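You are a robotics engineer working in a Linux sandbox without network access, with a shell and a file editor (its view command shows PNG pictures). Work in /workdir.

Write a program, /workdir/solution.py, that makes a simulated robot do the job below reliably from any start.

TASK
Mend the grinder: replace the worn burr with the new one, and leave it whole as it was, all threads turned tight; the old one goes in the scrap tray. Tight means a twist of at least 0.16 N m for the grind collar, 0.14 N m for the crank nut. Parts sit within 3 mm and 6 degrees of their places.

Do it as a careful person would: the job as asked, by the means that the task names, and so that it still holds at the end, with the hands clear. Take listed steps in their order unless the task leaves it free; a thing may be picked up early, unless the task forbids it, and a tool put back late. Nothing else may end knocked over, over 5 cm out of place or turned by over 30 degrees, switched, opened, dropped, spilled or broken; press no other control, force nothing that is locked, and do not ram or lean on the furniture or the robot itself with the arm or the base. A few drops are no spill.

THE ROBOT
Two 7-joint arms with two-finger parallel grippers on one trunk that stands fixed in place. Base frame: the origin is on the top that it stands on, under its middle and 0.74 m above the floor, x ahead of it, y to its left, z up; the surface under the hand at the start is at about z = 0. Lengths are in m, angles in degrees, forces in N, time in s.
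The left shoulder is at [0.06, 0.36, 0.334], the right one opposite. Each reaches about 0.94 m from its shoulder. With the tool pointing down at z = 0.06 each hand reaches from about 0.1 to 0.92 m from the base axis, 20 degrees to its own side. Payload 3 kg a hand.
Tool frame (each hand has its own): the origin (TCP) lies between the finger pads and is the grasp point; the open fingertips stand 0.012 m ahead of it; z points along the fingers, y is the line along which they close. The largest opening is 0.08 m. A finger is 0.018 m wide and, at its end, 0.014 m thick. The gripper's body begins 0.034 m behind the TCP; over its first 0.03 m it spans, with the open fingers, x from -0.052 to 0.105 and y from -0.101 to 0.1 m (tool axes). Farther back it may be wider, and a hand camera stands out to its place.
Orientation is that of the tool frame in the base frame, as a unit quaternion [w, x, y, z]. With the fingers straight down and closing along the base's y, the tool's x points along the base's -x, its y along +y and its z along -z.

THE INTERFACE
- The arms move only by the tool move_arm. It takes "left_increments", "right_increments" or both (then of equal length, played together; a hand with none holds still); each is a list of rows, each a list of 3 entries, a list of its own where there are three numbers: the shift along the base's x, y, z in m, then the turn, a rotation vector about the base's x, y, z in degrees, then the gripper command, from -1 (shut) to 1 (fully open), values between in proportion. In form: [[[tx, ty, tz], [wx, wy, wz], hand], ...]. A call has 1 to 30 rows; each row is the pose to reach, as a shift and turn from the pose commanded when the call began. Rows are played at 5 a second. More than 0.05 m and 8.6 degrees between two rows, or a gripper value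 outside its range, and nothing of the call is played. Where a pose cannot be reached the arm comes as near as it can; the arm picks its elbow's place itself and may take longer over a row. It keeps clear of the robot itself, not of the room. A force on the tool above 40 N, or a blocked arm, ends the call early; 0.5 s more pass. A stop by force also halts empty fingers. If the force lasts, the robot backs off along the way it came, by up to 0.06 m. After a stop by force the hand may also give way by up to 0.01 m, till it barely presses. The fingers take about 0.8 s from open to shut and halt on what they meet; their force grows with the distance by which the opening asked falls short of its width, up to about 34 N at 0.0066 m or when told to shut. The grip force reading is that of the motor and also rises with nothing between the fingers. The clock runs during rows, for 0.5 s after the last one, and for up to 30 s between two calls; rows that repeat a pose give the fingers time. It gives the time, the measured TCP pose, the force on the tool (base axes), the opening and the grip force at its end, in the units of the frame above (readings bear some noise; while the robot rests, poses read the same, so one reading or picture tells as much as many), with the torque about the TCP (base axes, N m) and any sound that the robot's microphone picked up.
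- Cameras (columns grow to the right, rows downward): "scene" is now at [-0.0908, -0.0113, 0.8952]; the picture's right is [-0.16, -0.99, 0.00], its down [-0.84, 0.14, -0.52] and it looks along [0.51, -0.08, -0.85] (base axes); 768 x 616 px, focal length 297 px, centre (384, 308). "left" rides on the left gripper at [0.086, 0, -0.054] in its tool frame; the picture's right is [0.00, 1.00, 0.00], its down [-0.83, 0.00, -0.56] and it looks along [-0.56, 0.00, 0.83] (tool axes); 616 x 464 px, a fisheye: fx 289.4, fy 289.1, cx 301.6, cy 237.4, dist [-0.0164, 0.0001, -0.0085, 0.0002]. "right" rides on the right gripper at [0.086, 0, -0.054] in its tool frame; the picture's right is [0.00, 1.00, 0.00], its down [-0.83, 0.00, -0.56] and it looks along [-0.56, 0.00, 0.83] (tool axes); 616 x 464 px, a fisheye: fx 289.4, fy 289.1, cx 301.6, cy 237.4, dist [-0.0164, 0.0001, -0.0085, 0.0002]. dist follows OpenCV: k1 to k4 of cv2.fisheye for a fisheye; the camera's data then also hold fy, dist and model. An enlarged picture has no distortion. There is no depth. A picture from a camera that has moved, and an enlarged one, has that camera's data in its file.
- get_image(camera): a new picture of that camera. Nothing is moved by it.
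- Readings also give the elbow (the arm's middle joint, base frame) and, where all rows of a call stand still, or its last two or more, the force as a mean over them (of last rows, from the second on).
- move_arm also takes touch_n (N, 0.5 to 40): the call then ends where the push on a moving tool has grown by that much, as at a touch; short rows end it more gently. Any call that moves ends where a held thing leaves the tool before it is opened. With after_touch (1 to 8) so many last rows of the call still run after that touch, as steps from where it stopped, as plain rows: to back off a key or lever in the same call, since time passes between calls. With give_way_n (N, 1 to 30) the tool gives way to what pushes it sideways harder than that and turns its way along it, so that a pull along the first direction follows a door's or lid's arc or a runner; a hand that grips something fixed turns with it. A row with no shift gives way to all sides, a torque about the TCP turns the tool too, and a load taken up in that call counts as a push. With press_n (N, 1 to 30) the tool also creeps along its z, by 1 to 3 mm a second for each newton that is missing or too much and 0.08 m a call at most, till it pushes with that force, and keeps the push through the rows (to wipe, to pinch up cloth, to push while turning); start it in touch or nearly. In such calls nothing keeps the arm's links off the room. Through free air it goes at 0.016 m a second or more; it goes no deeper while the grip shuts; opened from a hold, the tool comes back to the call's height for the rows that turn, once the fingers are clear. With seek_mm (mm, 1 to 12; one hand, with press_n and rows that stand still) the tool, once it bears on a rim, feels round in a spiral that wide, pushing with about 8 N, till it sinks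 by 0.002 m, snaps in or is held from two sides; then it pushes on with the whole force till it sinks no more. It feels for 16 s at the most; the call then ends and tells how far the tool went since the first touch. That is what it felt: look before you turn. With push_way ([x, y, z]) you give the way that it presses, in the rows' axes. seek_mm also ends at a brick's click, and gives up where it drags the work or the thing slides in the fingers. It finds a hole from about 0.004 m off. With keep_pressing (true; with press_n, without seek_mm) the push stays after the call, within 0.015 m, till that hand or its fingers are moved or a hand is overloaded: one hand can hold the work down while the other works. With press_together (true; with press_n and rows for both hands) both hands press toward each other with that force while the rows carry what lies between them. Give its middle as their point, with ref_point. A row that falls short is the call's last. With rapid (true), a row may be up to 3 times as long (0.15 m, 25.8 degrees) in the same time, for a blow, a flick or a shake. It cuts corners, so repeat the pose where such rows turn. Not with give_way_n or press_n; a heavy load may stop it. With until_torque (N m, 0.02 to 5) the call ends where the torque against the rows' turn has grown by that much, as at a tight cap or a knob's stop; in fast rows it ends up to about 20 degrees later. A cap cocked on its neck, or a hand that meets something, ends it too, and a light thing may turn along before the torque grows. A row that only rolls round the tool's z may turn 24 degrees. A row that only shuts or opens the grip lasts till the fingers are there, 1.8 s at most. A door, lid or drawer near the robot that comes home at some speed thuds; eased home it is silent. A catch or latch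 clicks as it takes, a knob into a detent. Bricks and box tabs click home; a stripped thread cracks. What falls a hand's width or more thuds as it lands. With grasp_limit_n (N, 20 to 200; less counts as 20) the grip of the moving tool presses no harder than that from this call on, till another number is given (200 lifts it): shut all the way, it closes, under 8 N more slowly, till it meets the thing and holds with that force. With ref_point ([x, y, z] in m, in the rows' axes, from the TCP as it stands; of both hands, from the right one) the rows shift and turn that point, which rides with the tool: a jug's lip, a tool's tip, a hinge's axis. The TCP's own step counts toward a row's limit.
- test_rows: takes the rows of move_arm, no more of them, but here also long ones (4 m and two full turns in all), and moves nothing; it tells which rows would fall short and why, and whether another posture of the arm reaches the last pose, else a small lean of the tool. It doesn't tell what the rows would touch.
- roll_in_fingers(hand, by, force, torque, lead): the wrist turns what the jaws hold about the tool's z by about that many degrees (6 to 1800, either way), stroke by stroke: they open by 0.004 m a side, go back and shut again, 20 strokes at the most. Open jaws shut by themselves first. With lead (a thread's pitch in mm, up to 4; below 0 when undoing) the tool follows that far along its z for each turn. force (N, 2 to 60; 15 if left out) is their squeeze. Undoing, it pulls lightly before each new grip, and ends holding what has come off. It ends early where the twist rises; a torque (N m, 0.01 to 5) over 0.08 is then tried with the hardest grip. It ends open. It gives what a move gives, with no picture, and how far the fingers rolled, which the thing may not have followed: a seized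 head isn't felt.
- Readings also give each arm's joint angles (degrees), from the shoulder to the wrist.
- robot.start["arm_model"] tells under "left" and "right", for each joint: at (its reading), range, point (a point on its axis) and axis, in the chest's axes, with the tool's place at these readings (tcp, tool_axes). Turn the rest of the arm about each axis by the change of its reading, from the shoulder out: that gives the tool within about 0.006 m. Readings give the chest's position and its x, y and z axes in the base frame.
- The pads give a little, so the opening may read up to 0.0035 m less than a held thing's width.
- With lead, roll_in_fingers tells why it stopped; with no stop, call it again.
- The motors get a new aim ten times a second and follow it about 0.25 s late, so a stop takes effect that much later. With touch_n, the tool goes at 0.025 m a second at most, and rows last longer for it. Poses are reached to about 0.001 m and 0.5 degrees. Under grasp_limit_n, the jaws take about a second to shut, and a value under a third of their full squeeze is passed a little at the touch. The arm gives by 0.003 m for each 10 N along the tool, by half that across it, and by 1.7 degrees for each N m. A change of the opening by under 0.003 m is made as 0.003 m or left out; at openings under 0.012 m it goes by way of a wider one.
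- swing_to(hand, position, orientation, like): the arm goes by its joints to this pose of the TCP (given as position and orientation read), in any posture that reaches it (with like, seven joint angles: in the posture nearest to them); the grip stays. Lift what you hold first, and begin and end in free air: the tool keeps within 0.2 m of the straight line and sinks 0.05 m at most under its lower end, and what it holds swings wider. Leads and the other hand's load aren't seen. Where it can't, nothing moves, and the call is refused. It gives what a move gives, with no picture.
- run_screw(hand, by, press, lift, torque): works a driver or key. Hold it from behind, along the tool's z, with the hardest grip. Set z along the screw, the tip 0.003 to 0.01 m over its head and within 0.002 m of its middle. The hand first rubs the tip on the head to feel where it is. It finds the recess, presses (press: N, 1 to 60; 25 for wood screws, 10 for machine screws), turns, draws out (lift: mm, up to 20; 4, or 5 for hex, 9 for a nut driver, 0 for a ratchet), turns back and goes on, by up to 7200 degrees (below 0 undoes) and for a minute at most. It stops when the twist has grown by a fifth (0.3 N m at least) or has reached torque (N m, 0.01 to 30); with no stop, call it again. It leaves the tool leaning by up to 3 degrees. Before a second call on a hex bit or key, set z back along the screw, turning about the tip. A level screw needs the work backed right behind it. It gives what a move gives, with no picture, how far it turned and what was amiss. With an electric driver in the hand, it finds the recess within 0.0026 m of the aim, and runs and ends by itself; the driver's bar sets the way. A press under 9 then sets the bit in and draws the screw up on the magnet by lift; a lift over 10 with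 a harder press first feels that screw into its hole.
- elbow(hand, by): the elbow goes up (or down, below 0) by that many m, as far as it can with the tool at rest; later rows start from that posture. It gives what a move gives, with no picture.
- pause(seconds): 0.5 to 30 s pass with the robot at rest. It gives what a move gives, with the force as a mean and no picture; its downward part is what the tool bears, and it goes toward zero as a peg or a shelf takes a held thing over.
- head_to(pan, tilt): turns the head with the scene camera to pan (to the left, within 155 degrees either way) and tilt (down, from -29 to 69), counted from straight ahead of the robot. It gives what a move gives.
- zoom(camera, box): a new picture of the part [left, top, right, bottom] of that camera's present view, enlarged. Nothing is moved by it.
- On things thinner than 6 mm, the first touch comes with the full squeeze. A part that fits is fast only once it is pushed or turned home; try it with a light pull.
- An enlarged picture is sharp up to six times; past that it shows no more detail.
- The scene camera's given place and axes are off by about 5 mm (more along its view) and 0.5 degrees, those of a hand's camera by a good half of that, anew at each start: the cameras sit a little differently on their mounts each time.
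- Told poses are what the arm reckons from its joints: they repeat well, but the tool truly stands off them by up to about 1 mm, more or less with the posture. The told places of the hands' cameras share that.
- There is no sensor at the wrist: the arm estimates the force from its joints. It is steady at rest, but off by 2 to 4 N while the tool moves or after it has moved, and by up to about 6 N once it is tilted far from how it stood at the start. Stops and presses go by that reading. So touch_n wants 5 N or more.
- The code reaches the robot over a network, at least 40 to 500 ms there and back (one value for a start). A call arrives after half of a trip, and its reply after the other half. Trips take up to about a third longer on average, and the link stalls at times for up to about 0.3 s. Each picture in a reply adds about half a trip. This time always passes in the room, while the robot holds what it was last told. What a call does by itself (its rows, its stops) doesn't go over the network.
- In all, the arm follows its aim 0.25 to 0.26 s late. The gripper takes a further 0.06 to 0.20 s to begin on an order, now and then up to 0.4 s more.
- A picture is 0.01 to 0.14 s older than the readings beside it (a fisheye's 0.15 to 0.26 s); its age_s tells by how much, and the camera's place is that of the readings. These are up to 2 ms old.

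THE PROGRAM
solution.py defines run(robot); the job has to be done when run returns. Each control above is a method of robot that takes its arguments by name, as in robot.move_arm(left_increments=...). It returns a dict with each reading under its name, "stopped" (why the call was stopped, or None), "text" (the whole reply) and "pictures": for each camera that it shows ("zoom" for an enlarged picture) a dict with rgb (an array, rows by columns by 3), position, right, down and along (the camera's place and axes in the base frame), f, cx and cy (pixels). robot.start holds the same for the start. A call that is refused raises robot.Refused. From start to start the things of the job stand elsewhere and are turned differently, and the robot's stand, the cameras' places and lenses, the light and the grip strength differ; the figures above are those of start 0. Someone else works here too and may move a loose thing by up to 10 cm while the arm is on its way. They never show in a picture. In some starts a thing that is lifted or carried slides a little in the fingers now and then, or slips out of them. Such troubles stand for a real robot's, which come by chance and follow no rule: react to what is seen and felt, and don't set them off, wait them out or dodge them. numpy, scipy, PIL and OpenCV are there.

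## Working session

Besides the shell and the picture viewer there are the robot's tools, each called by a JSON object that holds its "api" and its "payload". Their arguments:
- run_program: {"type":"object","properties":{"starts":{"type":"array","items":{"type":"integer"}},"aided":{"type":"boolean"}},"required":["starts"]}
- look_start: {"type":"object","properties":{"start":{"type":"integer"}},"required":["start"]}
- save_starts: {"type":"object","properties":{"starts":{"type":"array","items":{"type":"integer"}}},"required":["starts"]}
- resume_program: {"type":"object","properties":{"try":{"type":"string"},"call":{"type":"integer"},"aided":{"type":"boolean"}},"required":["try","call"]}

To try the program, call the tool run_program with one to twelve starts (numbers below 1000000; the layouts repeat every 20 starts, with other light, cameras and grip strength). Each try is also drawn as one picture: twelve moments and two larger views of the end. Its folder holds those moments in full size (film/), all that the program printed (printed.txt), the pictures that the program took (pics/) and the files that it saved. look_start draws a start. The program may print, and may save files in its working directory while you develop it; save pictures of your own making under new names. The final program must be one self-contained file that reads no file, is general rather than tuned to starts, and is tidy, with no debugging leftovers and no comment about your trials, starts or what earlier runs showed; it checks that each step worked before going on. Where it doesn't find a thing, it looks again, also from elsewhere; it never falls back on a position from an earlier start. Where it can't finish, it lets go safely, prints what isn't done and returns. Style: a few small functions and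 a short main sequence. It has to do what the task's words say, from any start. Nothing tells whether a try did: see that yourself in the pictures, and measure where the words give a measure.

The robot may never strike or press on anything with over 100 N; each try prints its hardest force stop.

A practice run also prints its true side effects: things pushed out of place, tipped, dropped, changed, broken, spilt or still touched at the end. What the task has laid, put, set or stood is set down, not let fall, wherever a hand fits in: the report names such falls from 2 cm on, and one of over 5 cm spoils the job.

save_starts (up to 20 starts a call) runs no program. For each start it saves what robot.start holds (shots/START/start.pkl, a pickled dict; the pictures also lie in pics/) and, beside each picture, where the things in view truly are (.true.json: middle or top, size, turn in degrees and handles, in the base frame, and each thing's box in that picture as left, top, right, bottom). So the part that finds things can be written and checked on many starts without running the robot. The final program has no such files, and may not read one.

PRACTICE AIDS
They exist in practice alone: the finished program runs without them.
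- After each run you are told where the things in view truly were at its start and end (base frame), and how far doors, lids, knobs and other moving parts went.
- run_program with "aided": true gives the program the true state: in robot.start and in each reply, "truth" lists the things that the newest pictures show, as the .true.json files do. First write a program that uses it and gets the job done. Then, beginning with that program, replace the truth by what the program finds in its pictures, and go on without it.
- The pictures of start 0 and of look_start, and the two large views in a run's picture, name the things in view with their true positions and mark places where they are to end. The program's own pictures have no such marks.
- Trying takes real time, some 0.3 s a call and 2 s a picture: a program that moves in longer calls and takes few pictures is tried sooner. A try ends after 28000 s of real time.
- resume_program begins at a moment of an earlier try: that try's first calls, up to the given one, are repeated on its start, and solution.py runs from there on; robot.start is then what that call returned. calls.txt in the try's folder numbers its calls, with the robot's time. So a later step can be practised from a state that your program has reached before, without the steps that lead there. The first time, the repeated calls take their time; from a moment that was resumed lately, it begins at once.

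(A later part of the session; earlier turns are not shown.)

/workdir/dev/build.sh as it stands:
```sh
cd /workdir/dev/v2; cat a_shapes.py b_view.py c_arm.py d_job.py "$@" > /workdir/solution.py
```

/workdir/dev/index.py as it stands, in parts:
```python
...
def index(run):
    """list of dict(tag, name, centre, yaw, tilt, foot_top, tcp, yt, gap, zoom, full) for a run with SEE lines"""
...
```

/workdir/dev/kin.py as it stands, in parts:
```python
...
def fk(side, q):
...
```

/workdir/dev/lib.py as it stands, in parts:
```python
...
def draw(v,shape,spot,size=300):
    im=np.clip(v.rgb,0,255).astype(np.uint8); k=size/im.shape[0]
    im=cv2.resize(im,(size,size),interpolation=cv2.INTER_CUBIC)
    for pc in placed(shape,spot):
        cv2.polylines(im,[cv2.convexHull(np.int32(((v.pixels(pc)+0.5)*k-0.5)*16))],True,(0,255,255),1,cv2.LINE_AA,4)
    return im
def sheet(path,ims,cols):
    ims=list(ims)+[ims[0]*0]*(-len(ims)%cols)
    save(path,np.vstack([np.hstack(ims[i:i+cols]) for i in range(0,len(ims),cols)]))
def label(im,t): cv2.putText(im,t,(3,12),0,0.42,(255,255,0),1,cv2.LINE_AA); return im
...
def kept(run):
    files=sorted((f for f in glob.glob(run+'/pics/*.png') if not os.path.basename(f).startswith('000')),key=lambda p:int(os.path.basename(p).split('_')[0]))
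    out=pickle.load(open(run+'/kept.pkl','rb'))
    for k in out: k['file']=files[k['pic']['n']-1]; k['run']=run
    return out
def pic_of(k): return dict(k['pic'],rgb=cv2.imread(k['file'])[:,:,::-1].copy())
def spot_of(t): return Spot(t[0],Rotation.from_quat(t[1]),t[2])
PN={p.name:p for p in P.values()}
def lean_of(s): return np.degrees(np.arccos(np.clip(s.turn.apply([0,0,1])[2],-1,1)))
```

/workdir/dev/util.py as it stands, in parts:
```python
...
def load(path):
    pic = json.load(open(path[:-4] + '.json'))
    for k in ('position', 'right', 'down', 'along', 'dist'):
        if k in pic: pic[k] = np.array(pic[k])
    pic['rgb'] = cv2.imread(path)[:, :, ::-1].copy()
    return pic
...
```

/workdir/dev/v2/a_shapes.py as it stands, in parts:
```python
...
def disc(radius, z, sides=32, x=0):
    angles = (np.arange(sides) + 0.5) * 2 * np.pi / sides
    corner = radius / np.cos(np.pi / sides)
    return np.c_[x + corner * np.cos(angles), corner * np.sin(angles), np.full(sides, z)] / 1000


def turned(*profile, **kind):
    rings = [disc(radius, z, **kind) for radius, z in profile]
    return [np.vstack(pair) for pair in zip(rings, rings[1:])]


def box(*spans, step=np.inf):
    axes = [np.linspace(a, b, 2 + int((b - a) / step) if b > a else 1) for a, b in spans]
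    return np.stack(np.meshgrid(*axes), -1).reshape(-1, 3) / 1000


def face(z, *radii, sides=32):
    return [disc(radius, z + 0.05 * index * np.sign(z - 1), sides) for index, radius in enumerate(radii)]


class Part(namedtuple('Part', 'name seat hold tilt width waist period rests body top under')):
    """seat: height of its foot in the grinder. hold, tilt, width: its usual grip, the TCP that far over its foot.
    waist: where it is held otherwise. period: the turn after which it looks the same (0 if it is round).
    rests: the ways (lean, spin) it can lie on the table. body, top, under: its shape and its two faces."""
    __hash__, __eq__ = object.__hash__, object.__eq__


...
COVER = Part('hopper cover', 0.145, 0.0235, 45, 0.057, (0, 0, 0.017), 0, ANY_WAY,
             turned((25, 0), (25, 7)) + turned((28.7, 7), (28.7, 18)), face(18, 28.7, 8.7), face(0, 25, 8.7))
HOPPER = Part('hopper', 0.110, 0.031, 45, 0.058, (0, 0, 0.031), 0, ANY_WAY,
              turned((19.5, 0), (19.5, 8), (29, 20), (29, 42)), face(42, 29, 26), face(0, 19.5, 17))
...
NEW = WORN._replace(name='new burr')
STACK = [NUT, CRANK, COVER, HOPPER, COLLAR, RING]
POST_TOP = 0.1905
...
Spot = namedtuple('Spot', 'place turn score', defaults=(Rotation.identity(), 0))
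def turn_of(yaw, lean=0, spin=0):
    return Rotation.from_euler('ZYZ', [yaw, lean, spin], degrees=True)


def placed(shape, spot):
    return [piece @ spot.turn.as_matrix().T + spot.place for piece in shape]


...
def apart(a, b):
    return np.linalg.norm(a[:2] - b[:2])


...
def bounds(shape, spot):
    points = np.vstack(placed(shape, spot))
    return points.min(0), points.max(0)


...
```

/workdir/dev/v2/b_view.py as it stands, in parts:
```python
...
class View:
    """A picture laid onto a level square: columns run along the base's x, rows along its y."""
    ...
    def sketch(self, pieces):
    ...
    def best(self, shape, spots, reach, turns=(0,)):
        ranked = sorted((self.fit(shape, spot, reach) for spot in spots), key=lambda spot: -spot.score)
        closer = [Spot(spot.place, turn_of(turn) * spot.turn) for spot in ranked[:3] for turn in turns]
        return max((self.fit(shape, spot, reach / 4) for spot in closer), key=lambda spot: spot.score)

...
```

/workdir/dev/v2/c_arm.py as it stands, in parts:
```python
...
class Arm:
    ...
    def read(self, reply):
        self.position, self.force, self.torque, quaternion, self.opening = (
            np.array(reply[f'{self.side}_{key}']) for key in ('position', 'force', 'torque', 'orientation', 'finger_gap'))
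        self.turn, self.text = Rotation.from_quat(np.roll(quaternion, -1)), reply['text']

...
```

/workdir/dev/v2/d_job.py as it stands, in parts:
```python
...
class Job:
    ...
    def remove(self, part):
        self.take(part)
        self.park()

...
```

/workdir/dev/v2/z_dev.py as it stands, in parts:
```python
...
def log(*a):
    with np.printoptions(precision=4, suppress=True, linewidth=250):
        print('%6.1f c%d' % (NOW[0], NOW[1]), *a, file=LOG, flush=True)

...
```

```bash
cd /workdir && python - <<'E'
import re,glob
for f in sorted(glob.glob('runs/023_*/log.txt')):
    L=open(f).read().split('\n'); cur=None
    for l in L:
        if 'FUMBLE' in l: cur=dict(name=l.split('FUMBLE')[1].split('[')[0].strip(), n=0, first=None, sb=[], slips=0)
        if cur is None: continue
        if 'TRUE' in l and cur['first'] is None and cur['name'] in l: cur['first']=l.split('TRUE')[1][:50]
        if '>> close_on' in l: cur['n']+=1
        if 'left the tool' in l and 'move' in l: cur['slips']+=1
        if 'SETBACK' in l and 'fumbled' not in l: cur['sb'].append(l.split('SETBACK')[1].strip()[:28])
        if 'RESULT' in l:
            print(f[14:16], cur['name'][-6:].rjust(6), 'ok ' if 'True' in l else 'BAD', 'grips',cur['n'], re.sub(r', \[0[^\]]*\]+$','',cur['first'] or '')[:42], set(cur['sb']) or ''); cur=None
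E
```

```text
44 nk nut ok  grips 3  [[0.445, -0.15, 0.008], -105.0, 0 {'stopped in row 2 (right hand'}
44  crank BAD grips 0  {'the hand cannot get there'}
44  cover ok  grips 2  [[0.532, -0.008, 0.01], -101.0, 0 
44 hopper ok  grips 3  [[0.252, 0.125, 0.021], -7.0, 180 
44 collar BAD grips 2  [[0.532, 0.143, 0.029], -73.0, 90, [-0.00 {'the hand cannot get there', 'stopped in row 10 (right han'}
44 g ring BAD grips 1  [[0.124, 0.085, 0.021], 104.0, 90, [-0.00 {'the arm fell short'}
45 nk nut BAD grips 0  [[0.785, -0.207, 0.008], 80.0, 180 {'the hand cannot get there'}
45  crank ok  grips 2  [[0.304, -0.018, 0.021], -111.0, 2, [-0.0 
45  cover ok  grips 2  [[0.235, -0.029, 0.01], -100.0, 0 {'stopped in row 4 (right hand'}
45 hopper BAD grips 8  [[0.266, -0.016, 0.021], -100.0, 0 {'the hopper cannot be stood u', 'stopped in row 2 (right hand'}
45 collar BAD grips 0  [[-0.079, -0.157, 0.017], 8.0, 180 {'the hand cannot get there'}
45 g ring ok  grips 2  [[0.36, 0.128, 0.015], -100.0, 0 
45 n burr BAD grips 9  [[0.267, -0.154, 0.01], 70.0, 94, [-0.012 {'the worn burr cannot be stoo', 'stopped in row 2 (right hand'}
45 w burr BAD grips 5  [[0.337, -0.318, 0.01], 161.0, 94, [-0.01 {'the arm fell short', 'stopped in row 2 (right hand'}
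46 nk nut ok  grips 1  [[0.381, -0.22, 0.008], -12.0, 0 
46  crank BAD grips 0  [[0.394, 0.035, 0.013], 97.0, 79, [-0.007 {'the hand cannot get there'}
46  cover BAD grips 1  [[0.353, -0.155, 0.01], 22.0, 180 {'the hand cannot get there'}
46 hopper ok  grips 2  [[0.459, -0.021, 0.021], -101.0, 0 
46 collar ok  grips 1  [[0.197, -0.004, 0.017], -98.0, 0 
46 g ring ok  grips 1  [[0.512, 0.024, 0.015], -120.0, 0 
46 w burr BAD grips 0  [[0.303, -0.272, 0.01], -78.0, 94, [-0.01 {'the hand cannot get there'}
47 nk nut ok  grips 2  [[0.215, -0.167, 0.008], 146.0, 180 
47  crank BAD grips 0  [[0.22, -0.021, 0.013], -91.0, 79, [-0.00 {'the hand cannot get there'}
47  cover ok  grips 2  [[0.32, -0.26, 0.01], -59.0, 0 
47 hopper ok  grips 1  [[0.2, 0.03, 0.021], -113.0, 0 
47 collar BAD grips 0  [[0.167, 0.282, 0.029], -54.0, 90, [-0.01 {'the hand cannot get there'}
47 n burr BAD grips 0  [[0.209, -0.333, 0.01], 1.0, 94, [-0.012, {'the hand cannot get there'}
47 w burr ok  grips 1  [[0.272, 0.037, 0.052], -54.0, 0 
48 nk nut ok  grips 2  [[0.542, -0.059, 0.008], -97.0, 0 
48  cover ok  grips 1  [[0.424, 0.061, 0.01], -90.0, 0 
48 hopper ok  grips 1  [[0.496, 0.019, 0.021], -120.0, 0 
48 collar BAD grips 0  [[0.155, -0.571, 0.017], -74.0, 180 {'the grind collar is not to b'}
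48 g ring BAD grips 0  [[0.303, 0.08, 0.021], -92.0, 90, [-0.004 {'the hand cannot get there'}
48 n burr BAD grips 1  [[0.352, -0.31, 0.01], -106.0, 93, [-0.00 {'stopped in row 15 (right han'}
48 w burr BAD grips 0  
49 nk nut ok  grips 1  [[0.266, 0.032, 0.008], -51.0, 0 
49  crank BAD grips 0  [[0.341, -0.176, 0.047], -109.0, 80, [-0. {'the hand cannot get there'}
49  cover ok  grips 1  [[0.224, -0.165, 0.01], -114.0, 0 
49 hopper BAD grips 2  [[0.37, -0.05, 0.227], -90.0, 0 {'the hand met something over '}
49 collar ok  grips 1  [[0.37, -0.05, 0.101], -90.0, 0 
49 g ring ok  grips 1  [[0.37, -0.05, 0.091], -90.0, 0 
49 n burr BAD grips 1  [[0.37, -0.05, 0.128], -90.0, 0 {'the hand cannot get there'}
49 w burr ok  grips 2  [[0.118, -0.193, 0.052], 59.0, 0 {'stopped in row 4 (right hand'}
50 nk nut ok  grips 1  [[0.427, 0.205, 0.008], 30.0, 0 
50  crank BAD grips 0  [[0.467, 0.09, 0.013], -161.0, 79, [-0.00 {'the hand cannot get there'}
50  cover ok  grips 1  [[0.37, 0.12, 0.01], -99.0, 0 
50 hopper ok  grips 2  [[0.366, 0.106, 0.021], -98.0, 0 
50 collar BAD grips 1  [[0.189, 0.144, 0.017], 77.0, 180 {'the hand cannot get there'}
50 g ring ok  grips 1  [[0.287, -0.195, 0.015], -80.0, 0 
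50 n burr BAD grips 0  {'the hand cannot get there'}
50 w burr BAD grips 2  [[0.235, -0.146, 0.01], -24.0, 94, [-0.01 {'the hand cannot get there', 'the arm fell short'}
51 nk nut ok  grips 2  [[0.376, -0.025, 0.008], -14.0, 0 
51  crank BAD grips 12  [[0.495, 0.056, 0.021], -114.0, 2, [-0.00 {'the crank cannot be stood up'}
51  cover ok  grips 3  [[0.475, 0.002, 0.016], 122.0, 168, [0.00 
51 hopper ok  grips 2  [[0.329, 0.096, 0.021], -100.0, 0 
51 collar ok  grips 2  [[0.324, 0.092, 0.017], -60.0, 0 
51 g ring BAD grips 0  [[0.453, -0.002, 0.021], -126.0, 90, [-0. {'the hand cannot get there'}
51 n burr BAD grips 0  [[0.196, -0.153, 0.01], 75.0, 94, [-0.01, {'the hand cannot get there'}
51 w burr BAD grips 0  [[0.34, 0.006, 0.052], 166.0, 0 {'the hand cannot get there'}
```

```bash
cd /workdir && cat > dev/t15.py <<'E'
from lib import *
K=[k for r in sorted(glob.glob('/workdir/runs/023_*')) for k in kept(r)]
ims=[]
seen=set()
for k in K:
    if k['kind']!='find' or not k['truth']: continue
    t=k['truth']
    if t['tilt']<20: continue
    key=(k['part'],k['run'],round(t['tilt']/20))
    if key in seen: continue
    seen.add(key)
    p=pic_of(k); s=spot_of(k['out']); part=PN[k['part']]
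    im=cv2.resize(p['rgb'],(250,250),interpolation=cv2.INTER_AREA)
    ims.append((k['part'],label(im,'%s %s t%d l%d %.2f'%(k['run'][-2:],k['part'][-6:],t['tilt'],lean_of(s),s.score))))
ims.sort(key=lambda x:x[0]); print(len(ims))
sheet('/workdir/dev/out.png',[i for _,i in ims][:35],7)
E
cd dev && python t15.py
```

```text
26
```

View /workdir/dev/out.png

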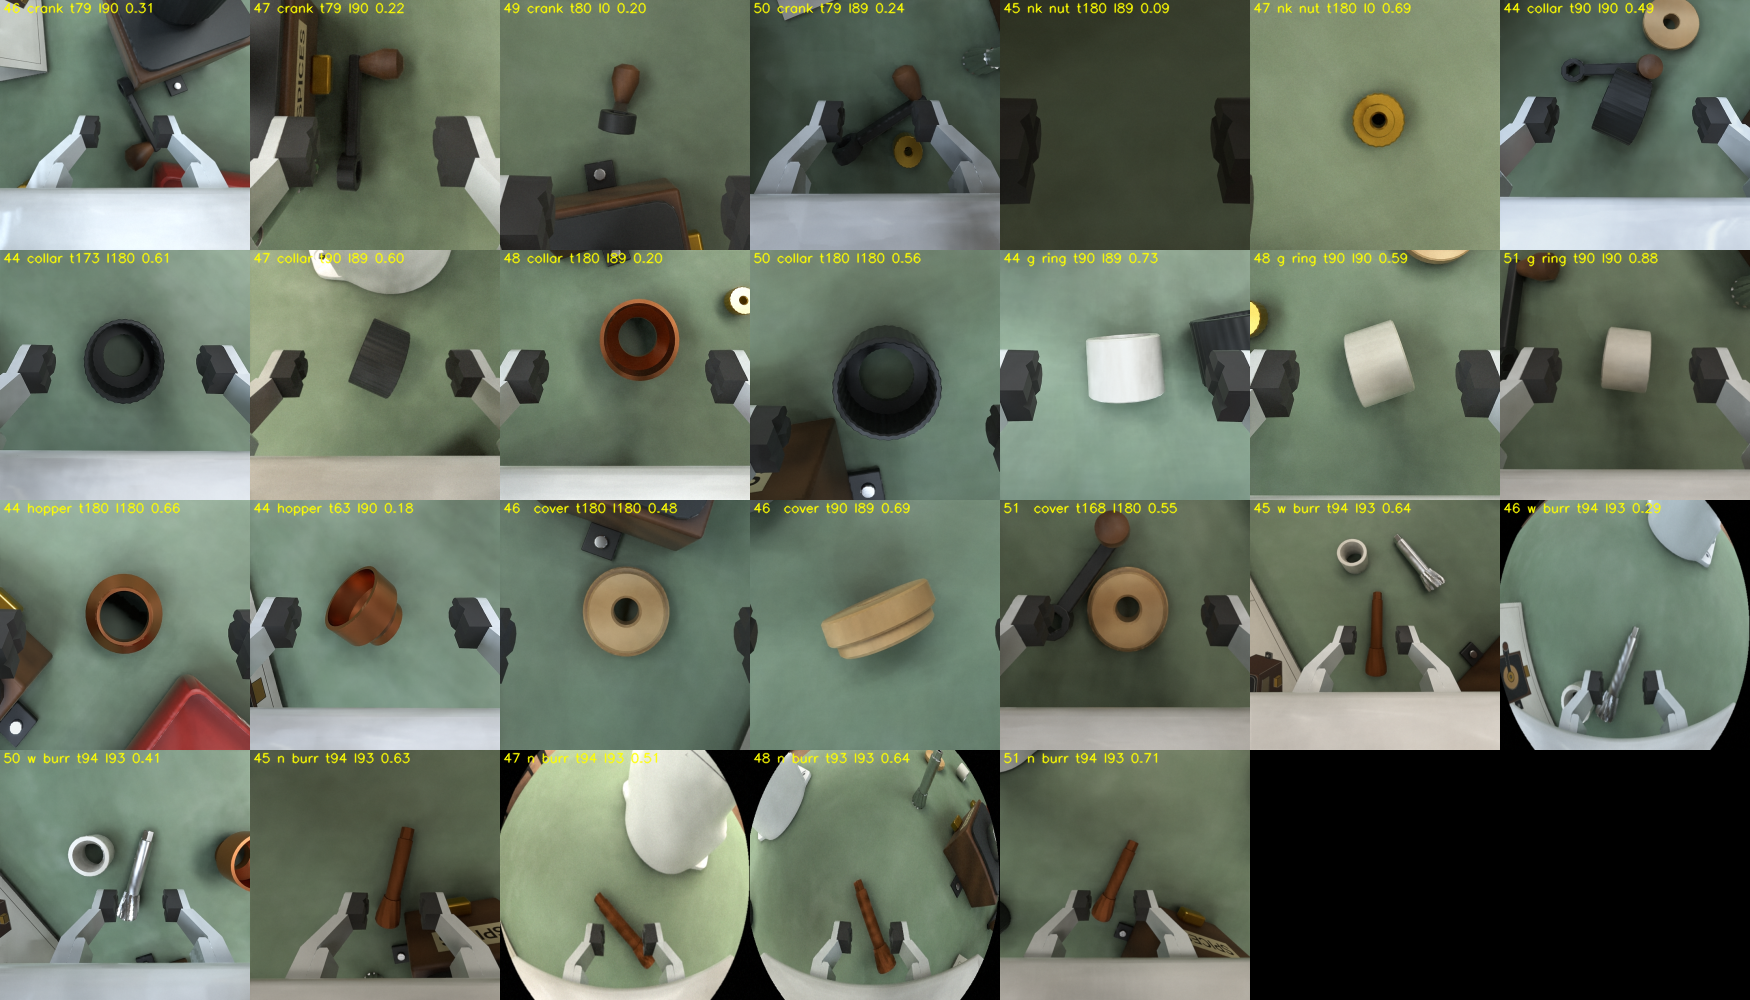

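```bash
cd /workdir && cat > dev/t16.py <<'E'
from lib import *
K=[k for r in sorted(glob.glob('/workdir/runs/023_*')) for k in kept(r)]
def pick(run,name,tilt):
    return [k for k in K if k['kind']=='find' and k['truth'] and k['run'].endswith(run) and k['part']==name and abs(k['truth']['tilt']-tilt)<3][0]
N={'crank':turned((12,0),(12,13),sides=12)+[box((12,82),(-6,6),(2,10))]+turned((6,10),(11,32),(7,42),x=77),
   'worn burr':turned((13.5,0),(10,28))+turned((8,28),(8,92))+turned((6,92),(6,104),sides=6),
   'hopper':HOPPER.body,'hopper cover':COVER.body,'crank nut':turned((7,0),(7,4))+turned((12,4),(12,15.5))+face(0,7,3.8)}
N['new burr']=N['worn burr']
ims=[]
for run,name,tilt,rests in [('47','crank',79,[(79,90),(79,-90)]),('50','crank',79,[(79,90),(79,-90)]),('51','worn burr',94,[(94,0)]),('50','new burr',94,[(94,0)]),('44','hopper',63,[(63,0)]),('46','hopper cover',90,[(90,0)]),('47','crank nut',180,[(180,0)]),('49','crank',80,[(80,0)])]:
    k=pick(run,name,tilt); p=pic_of(k); c=np.array(k['truth']['centre']); shape=N[name]
    spots=[]
    for lean,spin in rests:
        for yaw in range(0,360,8):
            t=turn_of(yaw,lean,spin); lo,hi=bounds(shape,Spot(np.zeros(3),t)); spots.append(Spot(np.r_[c[:2]-(lo+hi)[:2]/2,-lo[2]],t))
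    half=np.ptp(np.vstack(shape),axis=0).max()*0.62+0.006
    v=View(p,c*[1,1,0]+[0,0,min(c[2],0.03)],half,half/220)
    s=v.best(shape,spots,0.015,range(-4,5))
    print(name,s.score,s.place,k['truth'])
    ims.append(label(draw(v,shape,s,440),'%s half %.0f'%(name,half*1000)))
sheet('/workdir/dev/out.png',ims,4)
E
cd dev && python t16.py | cut -c1-260
```

```text
crank 0.1915532946586609 [0.24 0.02 0.01] {'name': 'grinder crank', 'centre': [0.22, -0.021, 0.013], 'size': [0.099, 0.024, 0.044], 'yaw': -91.0, 'tilt': 79, 'foot_top_z': [-0.007, 0.033]}
crank 0.33217185735702515 [0.5  0.12 0.01] {'name': 'grinder crank', 'centre': [0.467, 0.09, 0.013], 'size': [0.099, 0.024, 0.044], 'yaw': -161.0, 'tilt': 79, 'foot_top_z': [-0.007, 0.033]}
worn burr 0.7760568261146545 [ 0.25 -0.16  0.01] {'name': 'worn burr', 'centre': [0.196, -0.153, 0.01], 'size': [0.028, 0.026, 0.104], 'yaw': 75.0, 'tilt': 94, 'foot_top_z': [-0.01, 0.031]}
new burr 0.4336654543876648 [ 0.27 -0.1   0.01] {'name': 'new burr', 'centre': [0.235, -0.146, 0.01], 'size': [0.028, 0.026, 0.104], 'yaw': -24.0, 'tilt': 94, 'foot_top_z': [-0.01, 0.031]}
hopper 0.5654653310775757 [ 0.39 -0.34  0.02] {'name': 'copper hopper', 'centre': [0.397, -0.36, 0.027], 'size': [0.058, 0.058, 0.042], 'yaw': -113.0, 'tilt': 63, 'foot_top_z': [-0.016, 0.07]}
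hopper cover 0.6485664248466492 [0.11 0.1  0.03] {'name': 'hopper cover', 'centre': [0.106, 0.099, 0.029], 'size': [0.058, 0.057, 0.019], 'yaw': -68.0, 'tilt': 90, 'foot_top_z': [-0.01, 0.068]}
crank nut 0.538310706615448 [ 0.21 -0.17  0.02] {'name': 'crank nut', 'centre': [0.215, -0.167, 0.008], 'size': [0.025, 0.024, 0.016], 'yaw': 146.0, 'tilt': 180, 'foot_top_z': [0.0, 0.016]}
crank 0.39269641041755676 [ 0.35 -0.15  0.08] {'name': 'grinder crank', 'centre': [0.341, -0.176, 0.047], 'size': [0.099, 0.024, 0.044], 'yaw': -109.0, 'tilt': 80, 'foot_top_z': [-0.005, 0.1]}
```

View /workdir/dev/out.png

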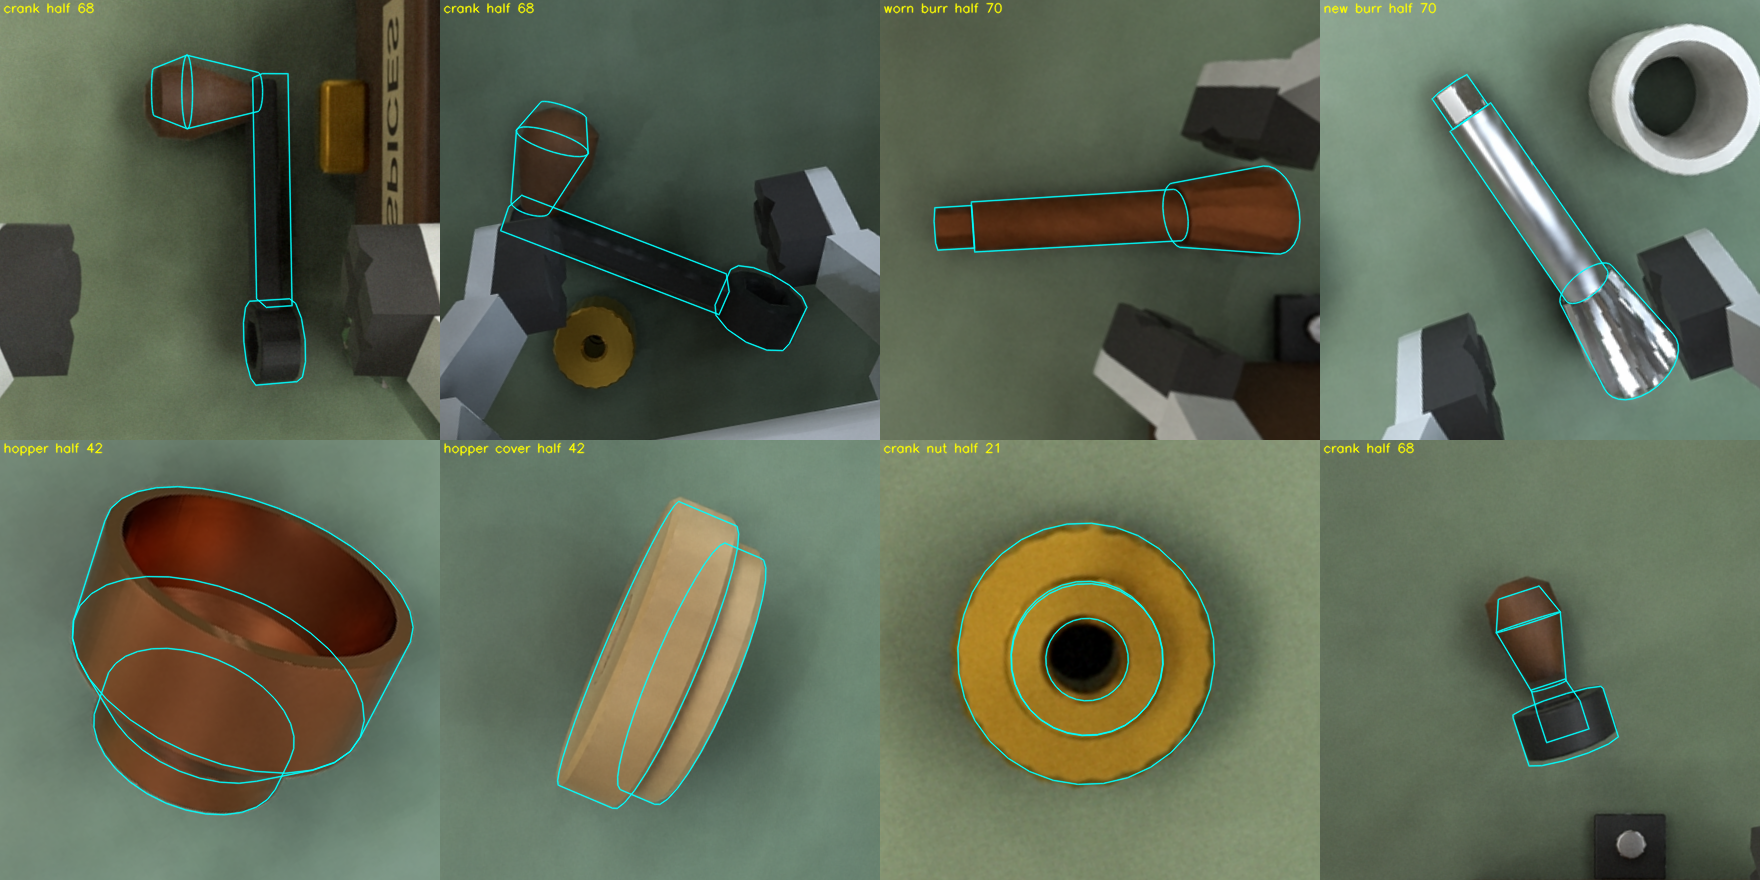

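```bash
cd /workdir/dev && cat > t17.py <<'E'
import numpy as np, glob
from kin import *
np.set_printoptions(precision=2,suppress=True,linewidth=200)
for f in sorted(glob.glob('/workdir/runs/02[234]_*/elbow.npy')):
    e=np.load(f); q=e[:,3:]
    i=np.abs(q[:,2]).argmax()
    print(f[14:25],'max|q3| %.0f share>90 %.2f'%(abs(q[i,2]),(abs(q[:,2])>90).mean()),'q1 %.0f..%.0f'%(q[:,0].min(),q[:,0].max()),'q4min %.0f'%q[:,3].min(),'q5 %.0f..%.0f'%(q[:,4].min(),q[:,4].max()),'elbow z %.2f'%e[:,2].min(), end=' | ' if int(f[23:25])%2==0 else '\n')
e=np.load('/workdir/runs/023_start44/elbow.npy'); q=e[:,3:]
j=np.argmax(abs(q[:,2])>90); last=None
for i in range(j-25,len(q)):
    if last is None or abs(q[i,2]-last)>14:
        t,R,pts,ax=fk('right',q[i]); yaw=np.degrees(np.arctan2(-R[0,1],R[1,1])); tilt=np.degrees(np.arctan2(R[2,0],-R[2,2]))
        print(i,t,round(yaw),round(tilt),q[i].round(0),e[i,:3]); last=q[i,2]
E
python t17.py | head -50
```

```text
023_start44 max|q3| 157 share>90 0.30 q1 -102..70 q4min 38 q5 -92..109 elbow z 0.32 | 023_start45 max|q3| 164 share>90 0.32 q1 -152..51 q4min 50 q5 -70..129 elbow z 0.33
023_start46 max|q3| 161 share>90 0.61 q1 -118..42 q4min 47 q5 -97..67 elbow z 0.36 | 023_start47 max|q3| 125 share>90 0.14 q1 -92..48 q4min 69 q5 -66..105 elbow z 0.36
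023_start48 max|q3| 143 share>90 0.13 q1 -113..46 q4min 55 q5 -80..98 elbow z 0.41 | 023_start49 max|q3| 147 share>90 0.17 q1 -106..50 q4min 51 q5 -94..115 elbow z 0.36
023_start50 max|q3| 142 share>90 0.08 q1 -75..100 q4min 24 q5 -120..108 elbow z 0.39 | 023_start51 max|q3| 63 share>90 0.00 q1 -6..71 q4min 54 q5 -69..42 elbow z 0.40
024_start52 max|q3| 62 share>90 0.00 q1 -9..81 q4min 24 q5 -78..30 elbow z 0.31 | 024_start53 max|q3| 50 share>90 0.00 q1 -18..57 q4min 55 q5 -64..68 elbow z 0.37
024_start54 max|q3| 72 share>90 0.00 q1 -33..56 q4min 60 q5 -67..43 elbow z 0.44 | 024_start55 max|q3| 60 share>90 0.00 q1 -25..54 q4min 63 q5 -58..48 elbow z 0.40
024_start56 max|q3| 63 share>90 0.00 q1 -1..58 q4min 53 q5 -58..39 elbow z 0.36 | 024_start57 max|q3| 56 share>90 0.00 q1 -30..47 q4min 61 q5 -79..30 elbow z 0.45
024_start58 max|q3| 74 share>90 0.00 q1 -37..58 q4min 53 q5 -65..46 elbow z 0.36 | 024_start59 max|q3| 53 share>90 0.00 q1 -28..52 q4min 61 q5 -70..33 elbow z 0.39
024_start60 max|q3| 66 share>90 0.00 q1 -41..53 q4min 49 q5 -68..35 elbow z 0.35 | 024_start61 max|q3| 68 share>90 0.00 q1 -34..39 q4min 68 q5 -69..57 elbow z 0.40
024_start62 max|q3| 71 share>90 0.00 q1 -17..55 q4min 67 q5 -72..54 elbow z 0.40 | 024_start63 max|q3| 66 share>90 0.00 q1 -32..50 q4min 58 q5 -70..42 elbow z 0.40
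110 [ 0.24 -0.07  0.07] 80 0 [  1.  11.  48. 163. -40.  12.   7.] [ 0.17 -0.3   0.63]
132 [ 0.24 -0.05  0.02] 61 0 [ 14.  26.  32. 153. -71.  14.  52.] [ 0.24 -0.27  0.59]
134 [ 0.24 -0.05  0.07] 61 0 [ -1.  14.  50. 160. -46.  16.  33.] [ 0.19 -0.3   0.63]
135 [ 0.24 -0.05  0.24] 61 0 [-72.  38. 130. 158. -36.  54.  27.] [ 0.17 -0.48  0.62]
166 [0.5  0.02 0.37] 70 20 [-84. -32. 112.  88.  16.  95. -43.] [ 0.12 -0.16  0.58]
170 [ 0.53 -0.01  0.12] 100 45 [-90. -55. 127.  97.   4.  70. -60.] [ 0.12 -0.07  0.47]
191 [ 0.29 -0.11  0.09] 87 15 [-53. -12. 108. 158.   7.  31. -40.] [ 0.07 -0.24  0.64]
193 [ 0.29 -0.11  0.06] 100 45 [-58. -36. 124. 143.   3.  53. -41.] [ 0.   -0.13  0.56]
196 [ 0.29 -0.11  0.13] 100 45 [-46. -24. 109. 145.  -7.  62. -38.] [ 0.01 -0.19  0.61]
197 [ 0.29 -0.11  0.13] -70 45 [-41. -27.  77. 164.  92.  68.  30.] [ 0.02 -0.22  0.62]
198 [ 0.29 -0.11  0.07] -70 45 [-71. -26. 108. 161. 100.  66.  20.] [ 0.08 -0.18  0.61]
201 [ 0.29 -0.11  0.02] -70 45 [-82. -38. 122. 157. 109.  74.  15.] [ 0.1  -0.12  0.56]
203 [ 0.29 -0.11  0.07] -70 45 [-71. -26. 108. 160. 100.  67.  20.] [ 0.08 -0.18  0.61]
204 [ 0.29 -0.11  0.19] -70 45 [-27. -37.  59. 165.  85.  77.  40.] [-0.05 -0.23  0.61]
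205 [ 0.29 -0.11  0.19] 60 45 [-22.  21.  75. 133. -20.  90.   9.] [ 0.21 -0.34  0.62]
206 [0.54 0.05 0.19] 60 45 [ 28.  66.  41.  43. -42. 125.  -6.] [ 0.31 -0.16  0.4 ]
230 [0.36 0.14 0.37] 70 20 [ 16.  30.  58.  84. -24. 100.   5.] [ 0.23 -0.24  0.59]
238 [0.25 0.12 0.18] -50 5 [ 27.  10.  40. 134.  -3.  36. 119.] [ 0.14 -0.26  0.64]
239 [0.25 0.12 0.08] -50 5 [ 51.  22.  16. 134.  -4.  22. 119.] [ 0.16 -0.2   0.6 ]
244 [0.25 0.12 0.08] -50 5 [ 70.  21.  -1. 134.  12.  23. 108.] [ 0.13 -0.18  0.6 ]
246 [ 0.35 -0.11  0.18] 81 5 [ 58. -11. -17. 155. -10.  40. -31.] [ 0.09 -0.36  0.66]
263 [ 0.35 -0.11  0.11] 80 -10 [ 47.   1.  -2. 162.  34.  10. -68.] [ 0.12 -0.3   0.65]
267 [ 0.35 -0.11  0.03] 80 -10 [  37.   20.   13.  152.   73.    1. -104.] [ 0.19 -0.23  0.6 ]
270 [ 0.35 -0.11  0.16] 80 -10 [ 46. -11.  -5. 164.  15.  21. -53.] [ 0.08 -0.35  0.66]
306 [ 0.31 -0.19  0.12] 115 45 [ 38.  -0.  15. 158. -47.  58. -23.] [ 0.11 -0.29  0.65]
357 [0.54 0.15 0.1 ] -163 -15 [  16.   61.   44.   72.  -32.   74. -138.] [ 0.34 -0.22  0.44]
365 [0.58 0.13 0.08] 163 36 [ 35.  46.  16.  92. -69.  47. -66.] [ 0.28 -0.18  0.49]
386 [ 0.18 -0.14  0.08] 134 0 [   1.  -50.   94.  174.   89.   50. -125.] [-0.19 -0.28  0.53]
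391 [ 0.18 -0.14  0.03] -160 -40 [ -57.  -40.  119.  153.   62.   72. -199.] [-0.01 -0.12  0.55]
393 [ 0.17 -0.14  0.08] -160 -40 [ -45.  -33.  104.  156.   53.   74. -192.] [-0.02 -0.17  0.59]
394 [0.12 0.13 0.08] 23 50 [-75. -42. 142. 111.  55.  89.  13.] [ 0.04 -0.1   0.53]
409 [ 0.22 -0.05  0.18] 80 45 [-59. -13. 126. 134.  -1.  83. -16.] [ 0.06 -0.23  0.63]
427 [0.13 0.09 0.02] 14 50 [-76. -45. 143. 118.  63.  83.   9.] [ 0.04 -0.09  0.51]
440 [0.12 0.14 0.08] 44 19 [-77. -28. 157. 123.  29.  51.  16.] [ 0.04 -0.14  0.58]
```

```bash
cd /workdir
mkdir -p dev/v3 && cp dev/v2/*.py dev/v3/ && sed -i 's#dev/v2#dev/v3#' dev/build.sh dev/lib.py && python - <<'E'
import re
p='/workdir/dev/v3/a_shapes.py'; s=open(p).read()
a=s.index("class Part("); b=s.index("STACK = [")
s=s[:a]+'''class Part(namedtuple('Part', 'name seat hold tilt width period rests handles body top under')):
    """seat: height of its foot in the grinder. hold, tilt, width: its usual grip, the TCP that far over its foot.
    period: the turn after which it looks the same (0 if it is round). rests: the ways (lean, spin) it can lie.
    handles: the points by which it can be held otherwise. body, top, under: its shape and its two faces."""
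    __hash__, __eq__ = object.__hash__, object.__eq__


ANY_WAY = [(0, 0), (90, 0), (180, 0)]
NUT = Part('crank nut', 0.181, 0.0155, 0, 0.024, 0, ANY_WAY, [(0, 0, 10)],
           turned((7, 0), (7, 4)) + turned((12, 4), (12, 15.5)), face(15.5, 12, 3.8), face(0, 7, 3.8))
CRANK = Part('crank', 0.168, 0.0165, 45, 0.0235, 360, [(0, 0), (79, 90), (79, -90), (80, 0)],
             [(75, 0, 35), (0, 0, 6.5), (40, 0, 6.5)],
             turned((12, 0), (12, 13), sides=12) + [box((12, 80), (-6, 6), (3, 10))]
             + turned((6, 10), (12, 35), (8, 44), x=75),
             [box((11, 82), (-6, 6), (10, 10)), disc(12, 13, 12), disc(6.8, 13.05, 6), disc(11, 36, x=77)], [])
COVER = Part('hopper cover', 0.145, 0.0235, 45, 0.057, 0, ANY_WAY, [(0, 0, 12.5)],
             turned((25, 0), (25, 7)) + turned((28.7, 7), (28.7, 18)), face(18, 28.7, 8.7), face(0, 25, 8.7))
HOPPER = Part('hopper', 0.110, 0.031, 45, 0.058, 0, ANY_WAY + [(63, 0)], [(0, 0, 28)],
              turned((19.5, 0), (19.5, 8), (29, 20), (29, 42)), face(42, 29, 26), face(0, 19.5, 17))
COLLAR = Part('grind collar', 0.084, 0.030, 45, 0.058, 0, ANY_WAY, [(0, 0, 17)],
              turned((28.7, 0), (28.7, 34)), face(34, 28.7, 20.5), face(0, 28.7, 25))
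RING = Part('grinding ring', 0.076, 0.035, 45, 0.042, 0, ANY_WAY, [(0, 0, 15)],
            turned((21, 0), (21, 30)), face(30, 21, 16.5), face(0, 21, 15))
WORN = Part('worn burr', 0.076, 0.088, 45, 0.016, 60, [(0, 0), (94, 0)], [(0, 0, z) for z in (78, 60, 42, 14)],
            turned((13.5, 0), (10, 28)) + turned((8, 28), (8, 92)) + turned((6, 92), (6, 104), sides=6),
            [disc(7.9, 92)] + face(104, 6, 3.9, sides=6), [])
NEW = WORN._replace(name='new burr')
'''+s[b:]
open(p,'w').write(s)
E
cat > dev/t18.py <<'E'
# classification of rests, far (recognise pictures) and close (find pictures), under several scores
from lib import *
from multiprocessing import Pool
K=[k for r in sorted(glob.glob('/workdir/runs/02[345]_*')) if os.path.exists(r+'/kept.pkl') for k in kept(r)]
def scores(view,shape,spot):
    canvas,corner=view.sketch(placed(shape,spot)); pat=view.code(canvas)
    win=cv2.warpAffine(view.field,np.c_[np.eye(2),-corner],canvas.shape[::-1])
    m=cv2.dilate(np.uint8(canvas>0),np.ones((5,5)))>0
    c=(pat*win).sum(); pp=(pat**2).sum(); ww=(win[m]**2).sum()
    return c/pp, c/np.sqrt(pp*ww), c/np.sqrt(pp)
def work(i):
    k=K[i]; part=PN[k['part']]; p=pic_of(k); t=k['truth']; c=np.array(t['centre']); out={}
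    shape=part.body+part.top+part.under
    v=View(p,c*[1,1,0]+[0,0,0.015],0.085 if part.period else 0.055,0.0006)
    for lean,spin in part.rests:
        spots=[]
        for yaw in range(0,360,10) if lean%180 or part is CRANK else [0]:
            turn=turn_of(yaw,lean,spin); lo,hi=bounds(part.body,Spot(np.zeros(3),turn)); spots.append(Spot(np.r_[c[:2]-(lo+hi)[:2]/2,-lo[2]],turn))
        s=v.best(shape,spots,0.02,range(-6,7,2) if len(spots)>1 else [0])
        out[lean,spin]=(s.score,)+scores(v,shape,s)[1:]
    return k['kind'],k['part'],t['tilt'],k['run'][-2:],os.path.basename(k['file']),out
if __name__=='__main__':
    sel=[];n={}
    for i,k in enumerate(K):
        if k['kind'] not in('find','recognise') or not k['truth']: continue
        t=k['truth']; c=np.array(t['centre'])
        if c[2]>0.06: continue
        at=k['args'][1] if k['kind']=='recognise' else k['args'][0][0]
        if apart(np.array(at),c)>0.06: continue
        key=(k['kind'],k['part'],round(t['tilt']/30),k['run'])
        if key in n: continue
        n[key]=1; sel.append(i)
    print(len(sel))
    with Pool(2) as pool: R=pool.map(work,sel)
    pickle.dump(R,open('/workdir/dev/t18.pkl','wb'))
E
cat > dev/t18b.py <<'E'
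import pickle,numpy as np,collections
R=pickle.load(open('/workdir/dev/t18.pkl','rb'))
G=collections.defaultdict(list)
for kind,part,tilt,run,f,out in R:
    true=min(out,key=lambda r:abs(r[0]-tilt))[0]
    row=[]
    for m in range(3):
        good=max(v[m] for r,v in out.items() if abs(r[0]-true)<5); bad=max(v[m] for r,v in out.items() if abs(r[0]-true)>=5)
        row+=[good,good/bad]
    G[part,true,kind].append(row)
for key in sorted(G):
    a=np.array(G[key]); print('%-14s %3d %-4s n%2d'%(key[0],key[1],key[2][:4],len(a)),' | '.join('s %.2f-%.2f r %.2f/%.2f'%(a[:,2*m].min(),np.median(a[:,2*m]),a[:,2*m+1].min(),np.median(a[:,2*m+1])) for m in range(2)),'| r %.2f/%.2f'%(a[:,5].min(),np.median(a[:,5])))
E
cd dev && time python t18.py && python t18b.py
```

```text
220
crank            0 find n12 s 0.56-0.66 r 1.98/2.34 | s 0.54-0.65 r 1.61/2.02 | r 1.73/2.10
crank            0 reco n 2 s 0.67-0.71 r 1.83/1.90 | s 0.64-0.65 r 1.67/1.72 | r 1.56/1.69
crank           79 find n 3 s 0.32-0.34 r 1.30/1.37 | s 0.41-0.42 r 1.31/1.62 | r 1.42/1.69
crank           79 reco n 3 s 0.39-0.48 r 1.51/1.55 | s 0.37-0.53 r 1.64/1.69 | r 1.76/1.76
crank           80 find n 1 s 0.54-0.54 r 1.96/1.96 | s 0.44-0.44 r 1.68/1.68 | r 1.64/1.64
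crank           80 reco n 1 s 0.53-0.53 r 1.46/1.46 | s 0.51-0.51 r 1.47/1.47 | r 1.52/1.52
crank nut        0 find n15 s 0.70-0.83 r 1.52/1.65 | s 0.79-0.81 r 1.29/1.41 | r 1.29/1.41
crank nut        0 reco n 7 s 0.75-0.90 r 1.45/1.48 | s 0.78-0.84 r 1.25/1.28 | r 1.25/1.27
crank nut      180 find n 1 s 0.77-0.77 r 0.83/0.83 | s 0.77-0.77 r 0.99/0.99 | r 0.99/0.99
crank nut      180 reco n 2 s 0.54-0.63 r 0.83/0.86 | s 0.63-0.66 r 0.88/0.93 | r 0.88/0.94
grind collar     0 find n13 s 0.59-0.72 r 1.66/1.78 | s 0.64-0.67 r 1.58/1.70 | r 1.58/1.70
grind collar     0 reco n 2 s 0.68-0.69 r 1.61/1.68 | s 0.66-0.68 r 1.55/1.61 | r 1.55/1.61
grind collar    90 find n 2 s 0.51-0.67 r 3.05/3.82 | s 0.55-0.67 r 2.39/2.77 | r 2.34/2.88
grind collar    90 reco n 2 s 0.59-0.63 r 2.90/3.94 | s 0.57-0.61 r 2.27/2.69 | r 2.35/2.83
grind collar   180 find n 2 s 0.56-0.66 r 1.32/1.35 | s 0.58-0.63 r 1.37/1.41 | r 1.37/1.41
grind collar   180 reco n 3 s 0.03-0.59 r 0.27/1.24 | s 0.15-0.65 r 0.47/1.29 | r 0.36/1.29
grinding ring    0 find n16 s 0.63-0.84 r 1.06/1.31 | s 0.52-0.69 r 1.08/1.34 | r 1.08/1.34
grinding ring    0 reco n 4 s 0.86-0.88 r 1.22/1.28 | s 0.73-0.73 r 1.23/1.30 | r 1.23/1.30
grinding ring   90 find n 3 s 0.77-0.79 r 2.63/2.66 | s 0.65-0.66 r 2.06/2.11 | r 2.08/2.17
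grinding ring   90 reco n 3 s 0.84-0.85 r 2.57/2.67 | s 0.70-0.70 r 2.00/2.00 | r 1.87/1.91
hopper           0 find n16 s 0.70-0.83 r 1.72/2.16 | s 0.63-0.74 r 1.30/1.64 | r 1.62/2.02
hopper           0 reco n 6 s 0.82-0.85 r 2.03/2.06 | s 0.72-0.74 r 1.83/1.89 | r 1.91/2.00
hopper          63 find n 1 s 0.70-0.70 r 1.96/1.96 | s 0.68-0.68 r 1.89/1.89 | r 1.93/1.93
hopper          63 reco n 1 s 0.70-0.70 r 2.18/2.18 | s 0.65-0.65 r 2.03/2.03 | r 2.15/2.15
hopper         180 find n 1 s 0.80-0.80 r 1.76/1.76 | s 0.81-0.81 r 1.91/1.91 | r 1.87/1.87
hopper         180 reco n 1 s 0.76-0.76 r 1.70/1.70 | s 0.81-0.81 r 1.91/1.91 | r 1.88/1.88
hopper cover     0 find n17 s 0.84-0.93 r 1.79/2.22 | s 0.79-0.84 r 1.57/1.74 | r 1.66/2.03
hopper cover     0 reco n 7 s 0.90-0.96 r 1.50/1.61 | s 0.82-0.87 r 1.27/1.35 | r 1.27/1.35
hopper cover    90 find n 1 s 0.83-0.83 r 4.24/4.24 | s 0.74-0.74 r 4.63/4.63 | r 4.41/4.41
hopper cover    90 reco n 1 s 0.83-0.83 r 3.99/3.99 | s 0.75-0.75 r 4.25/4.25 | r 3.96/3.96
hopper cover   180 find n 2 s 0.74-0.81 r 1.21/1.30 | s 0.67-0.72 r 1.36/1.48 | r 1.33/1.47
hopper cover   180 reco n 3 s 0.84-0.85 r 1.00/1.12 | s 0.74-0.75 r 1.18/1.29 | r 1.18/1.29
new burr         0 find n20 s 0.27-0.31 r 1.21/1.69 | s 0.28-0.35 r 0.90/1.38 | r 0.90/1.51
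new burr         0 reco n20 s 0.04-0.39 r 0.21/2.06 | s 0.10-0.42 r 0.31/1.96 | r 0.25/1.98
new burr        94 find n 2 s 0.33-0.41 r 4.47/7.83 | s 0.26-0.31 r -11.66/-4.28 | r -17.69/-6.81
new burr        94 reco n 3 s 0.53-0.59 r 4.56/5.05 | s 0.36-0.39 r 1.97/3.89 | r 4.80/6.51
worn burr        0 find n13 s 0.44-0.52 r 2.23/3.31 | s 0.54-0.62 r 1.38/2.92 | r 1.83/2.85
worn burr       94 find n 4 s 0.55-0.75 r 6.75/7.55 | s 0.53-0.60 r -695.06/5.80 | r -1156.20/6.33
worn burr       94 reco n 4 s 0.72-0.80 r 2.72/11.17 | s 0.58-0.64 r 2.47/5.42 | r 2.92/10.97
real	0m29.705s
user	0m57.169s
sys	0m0.542s
```

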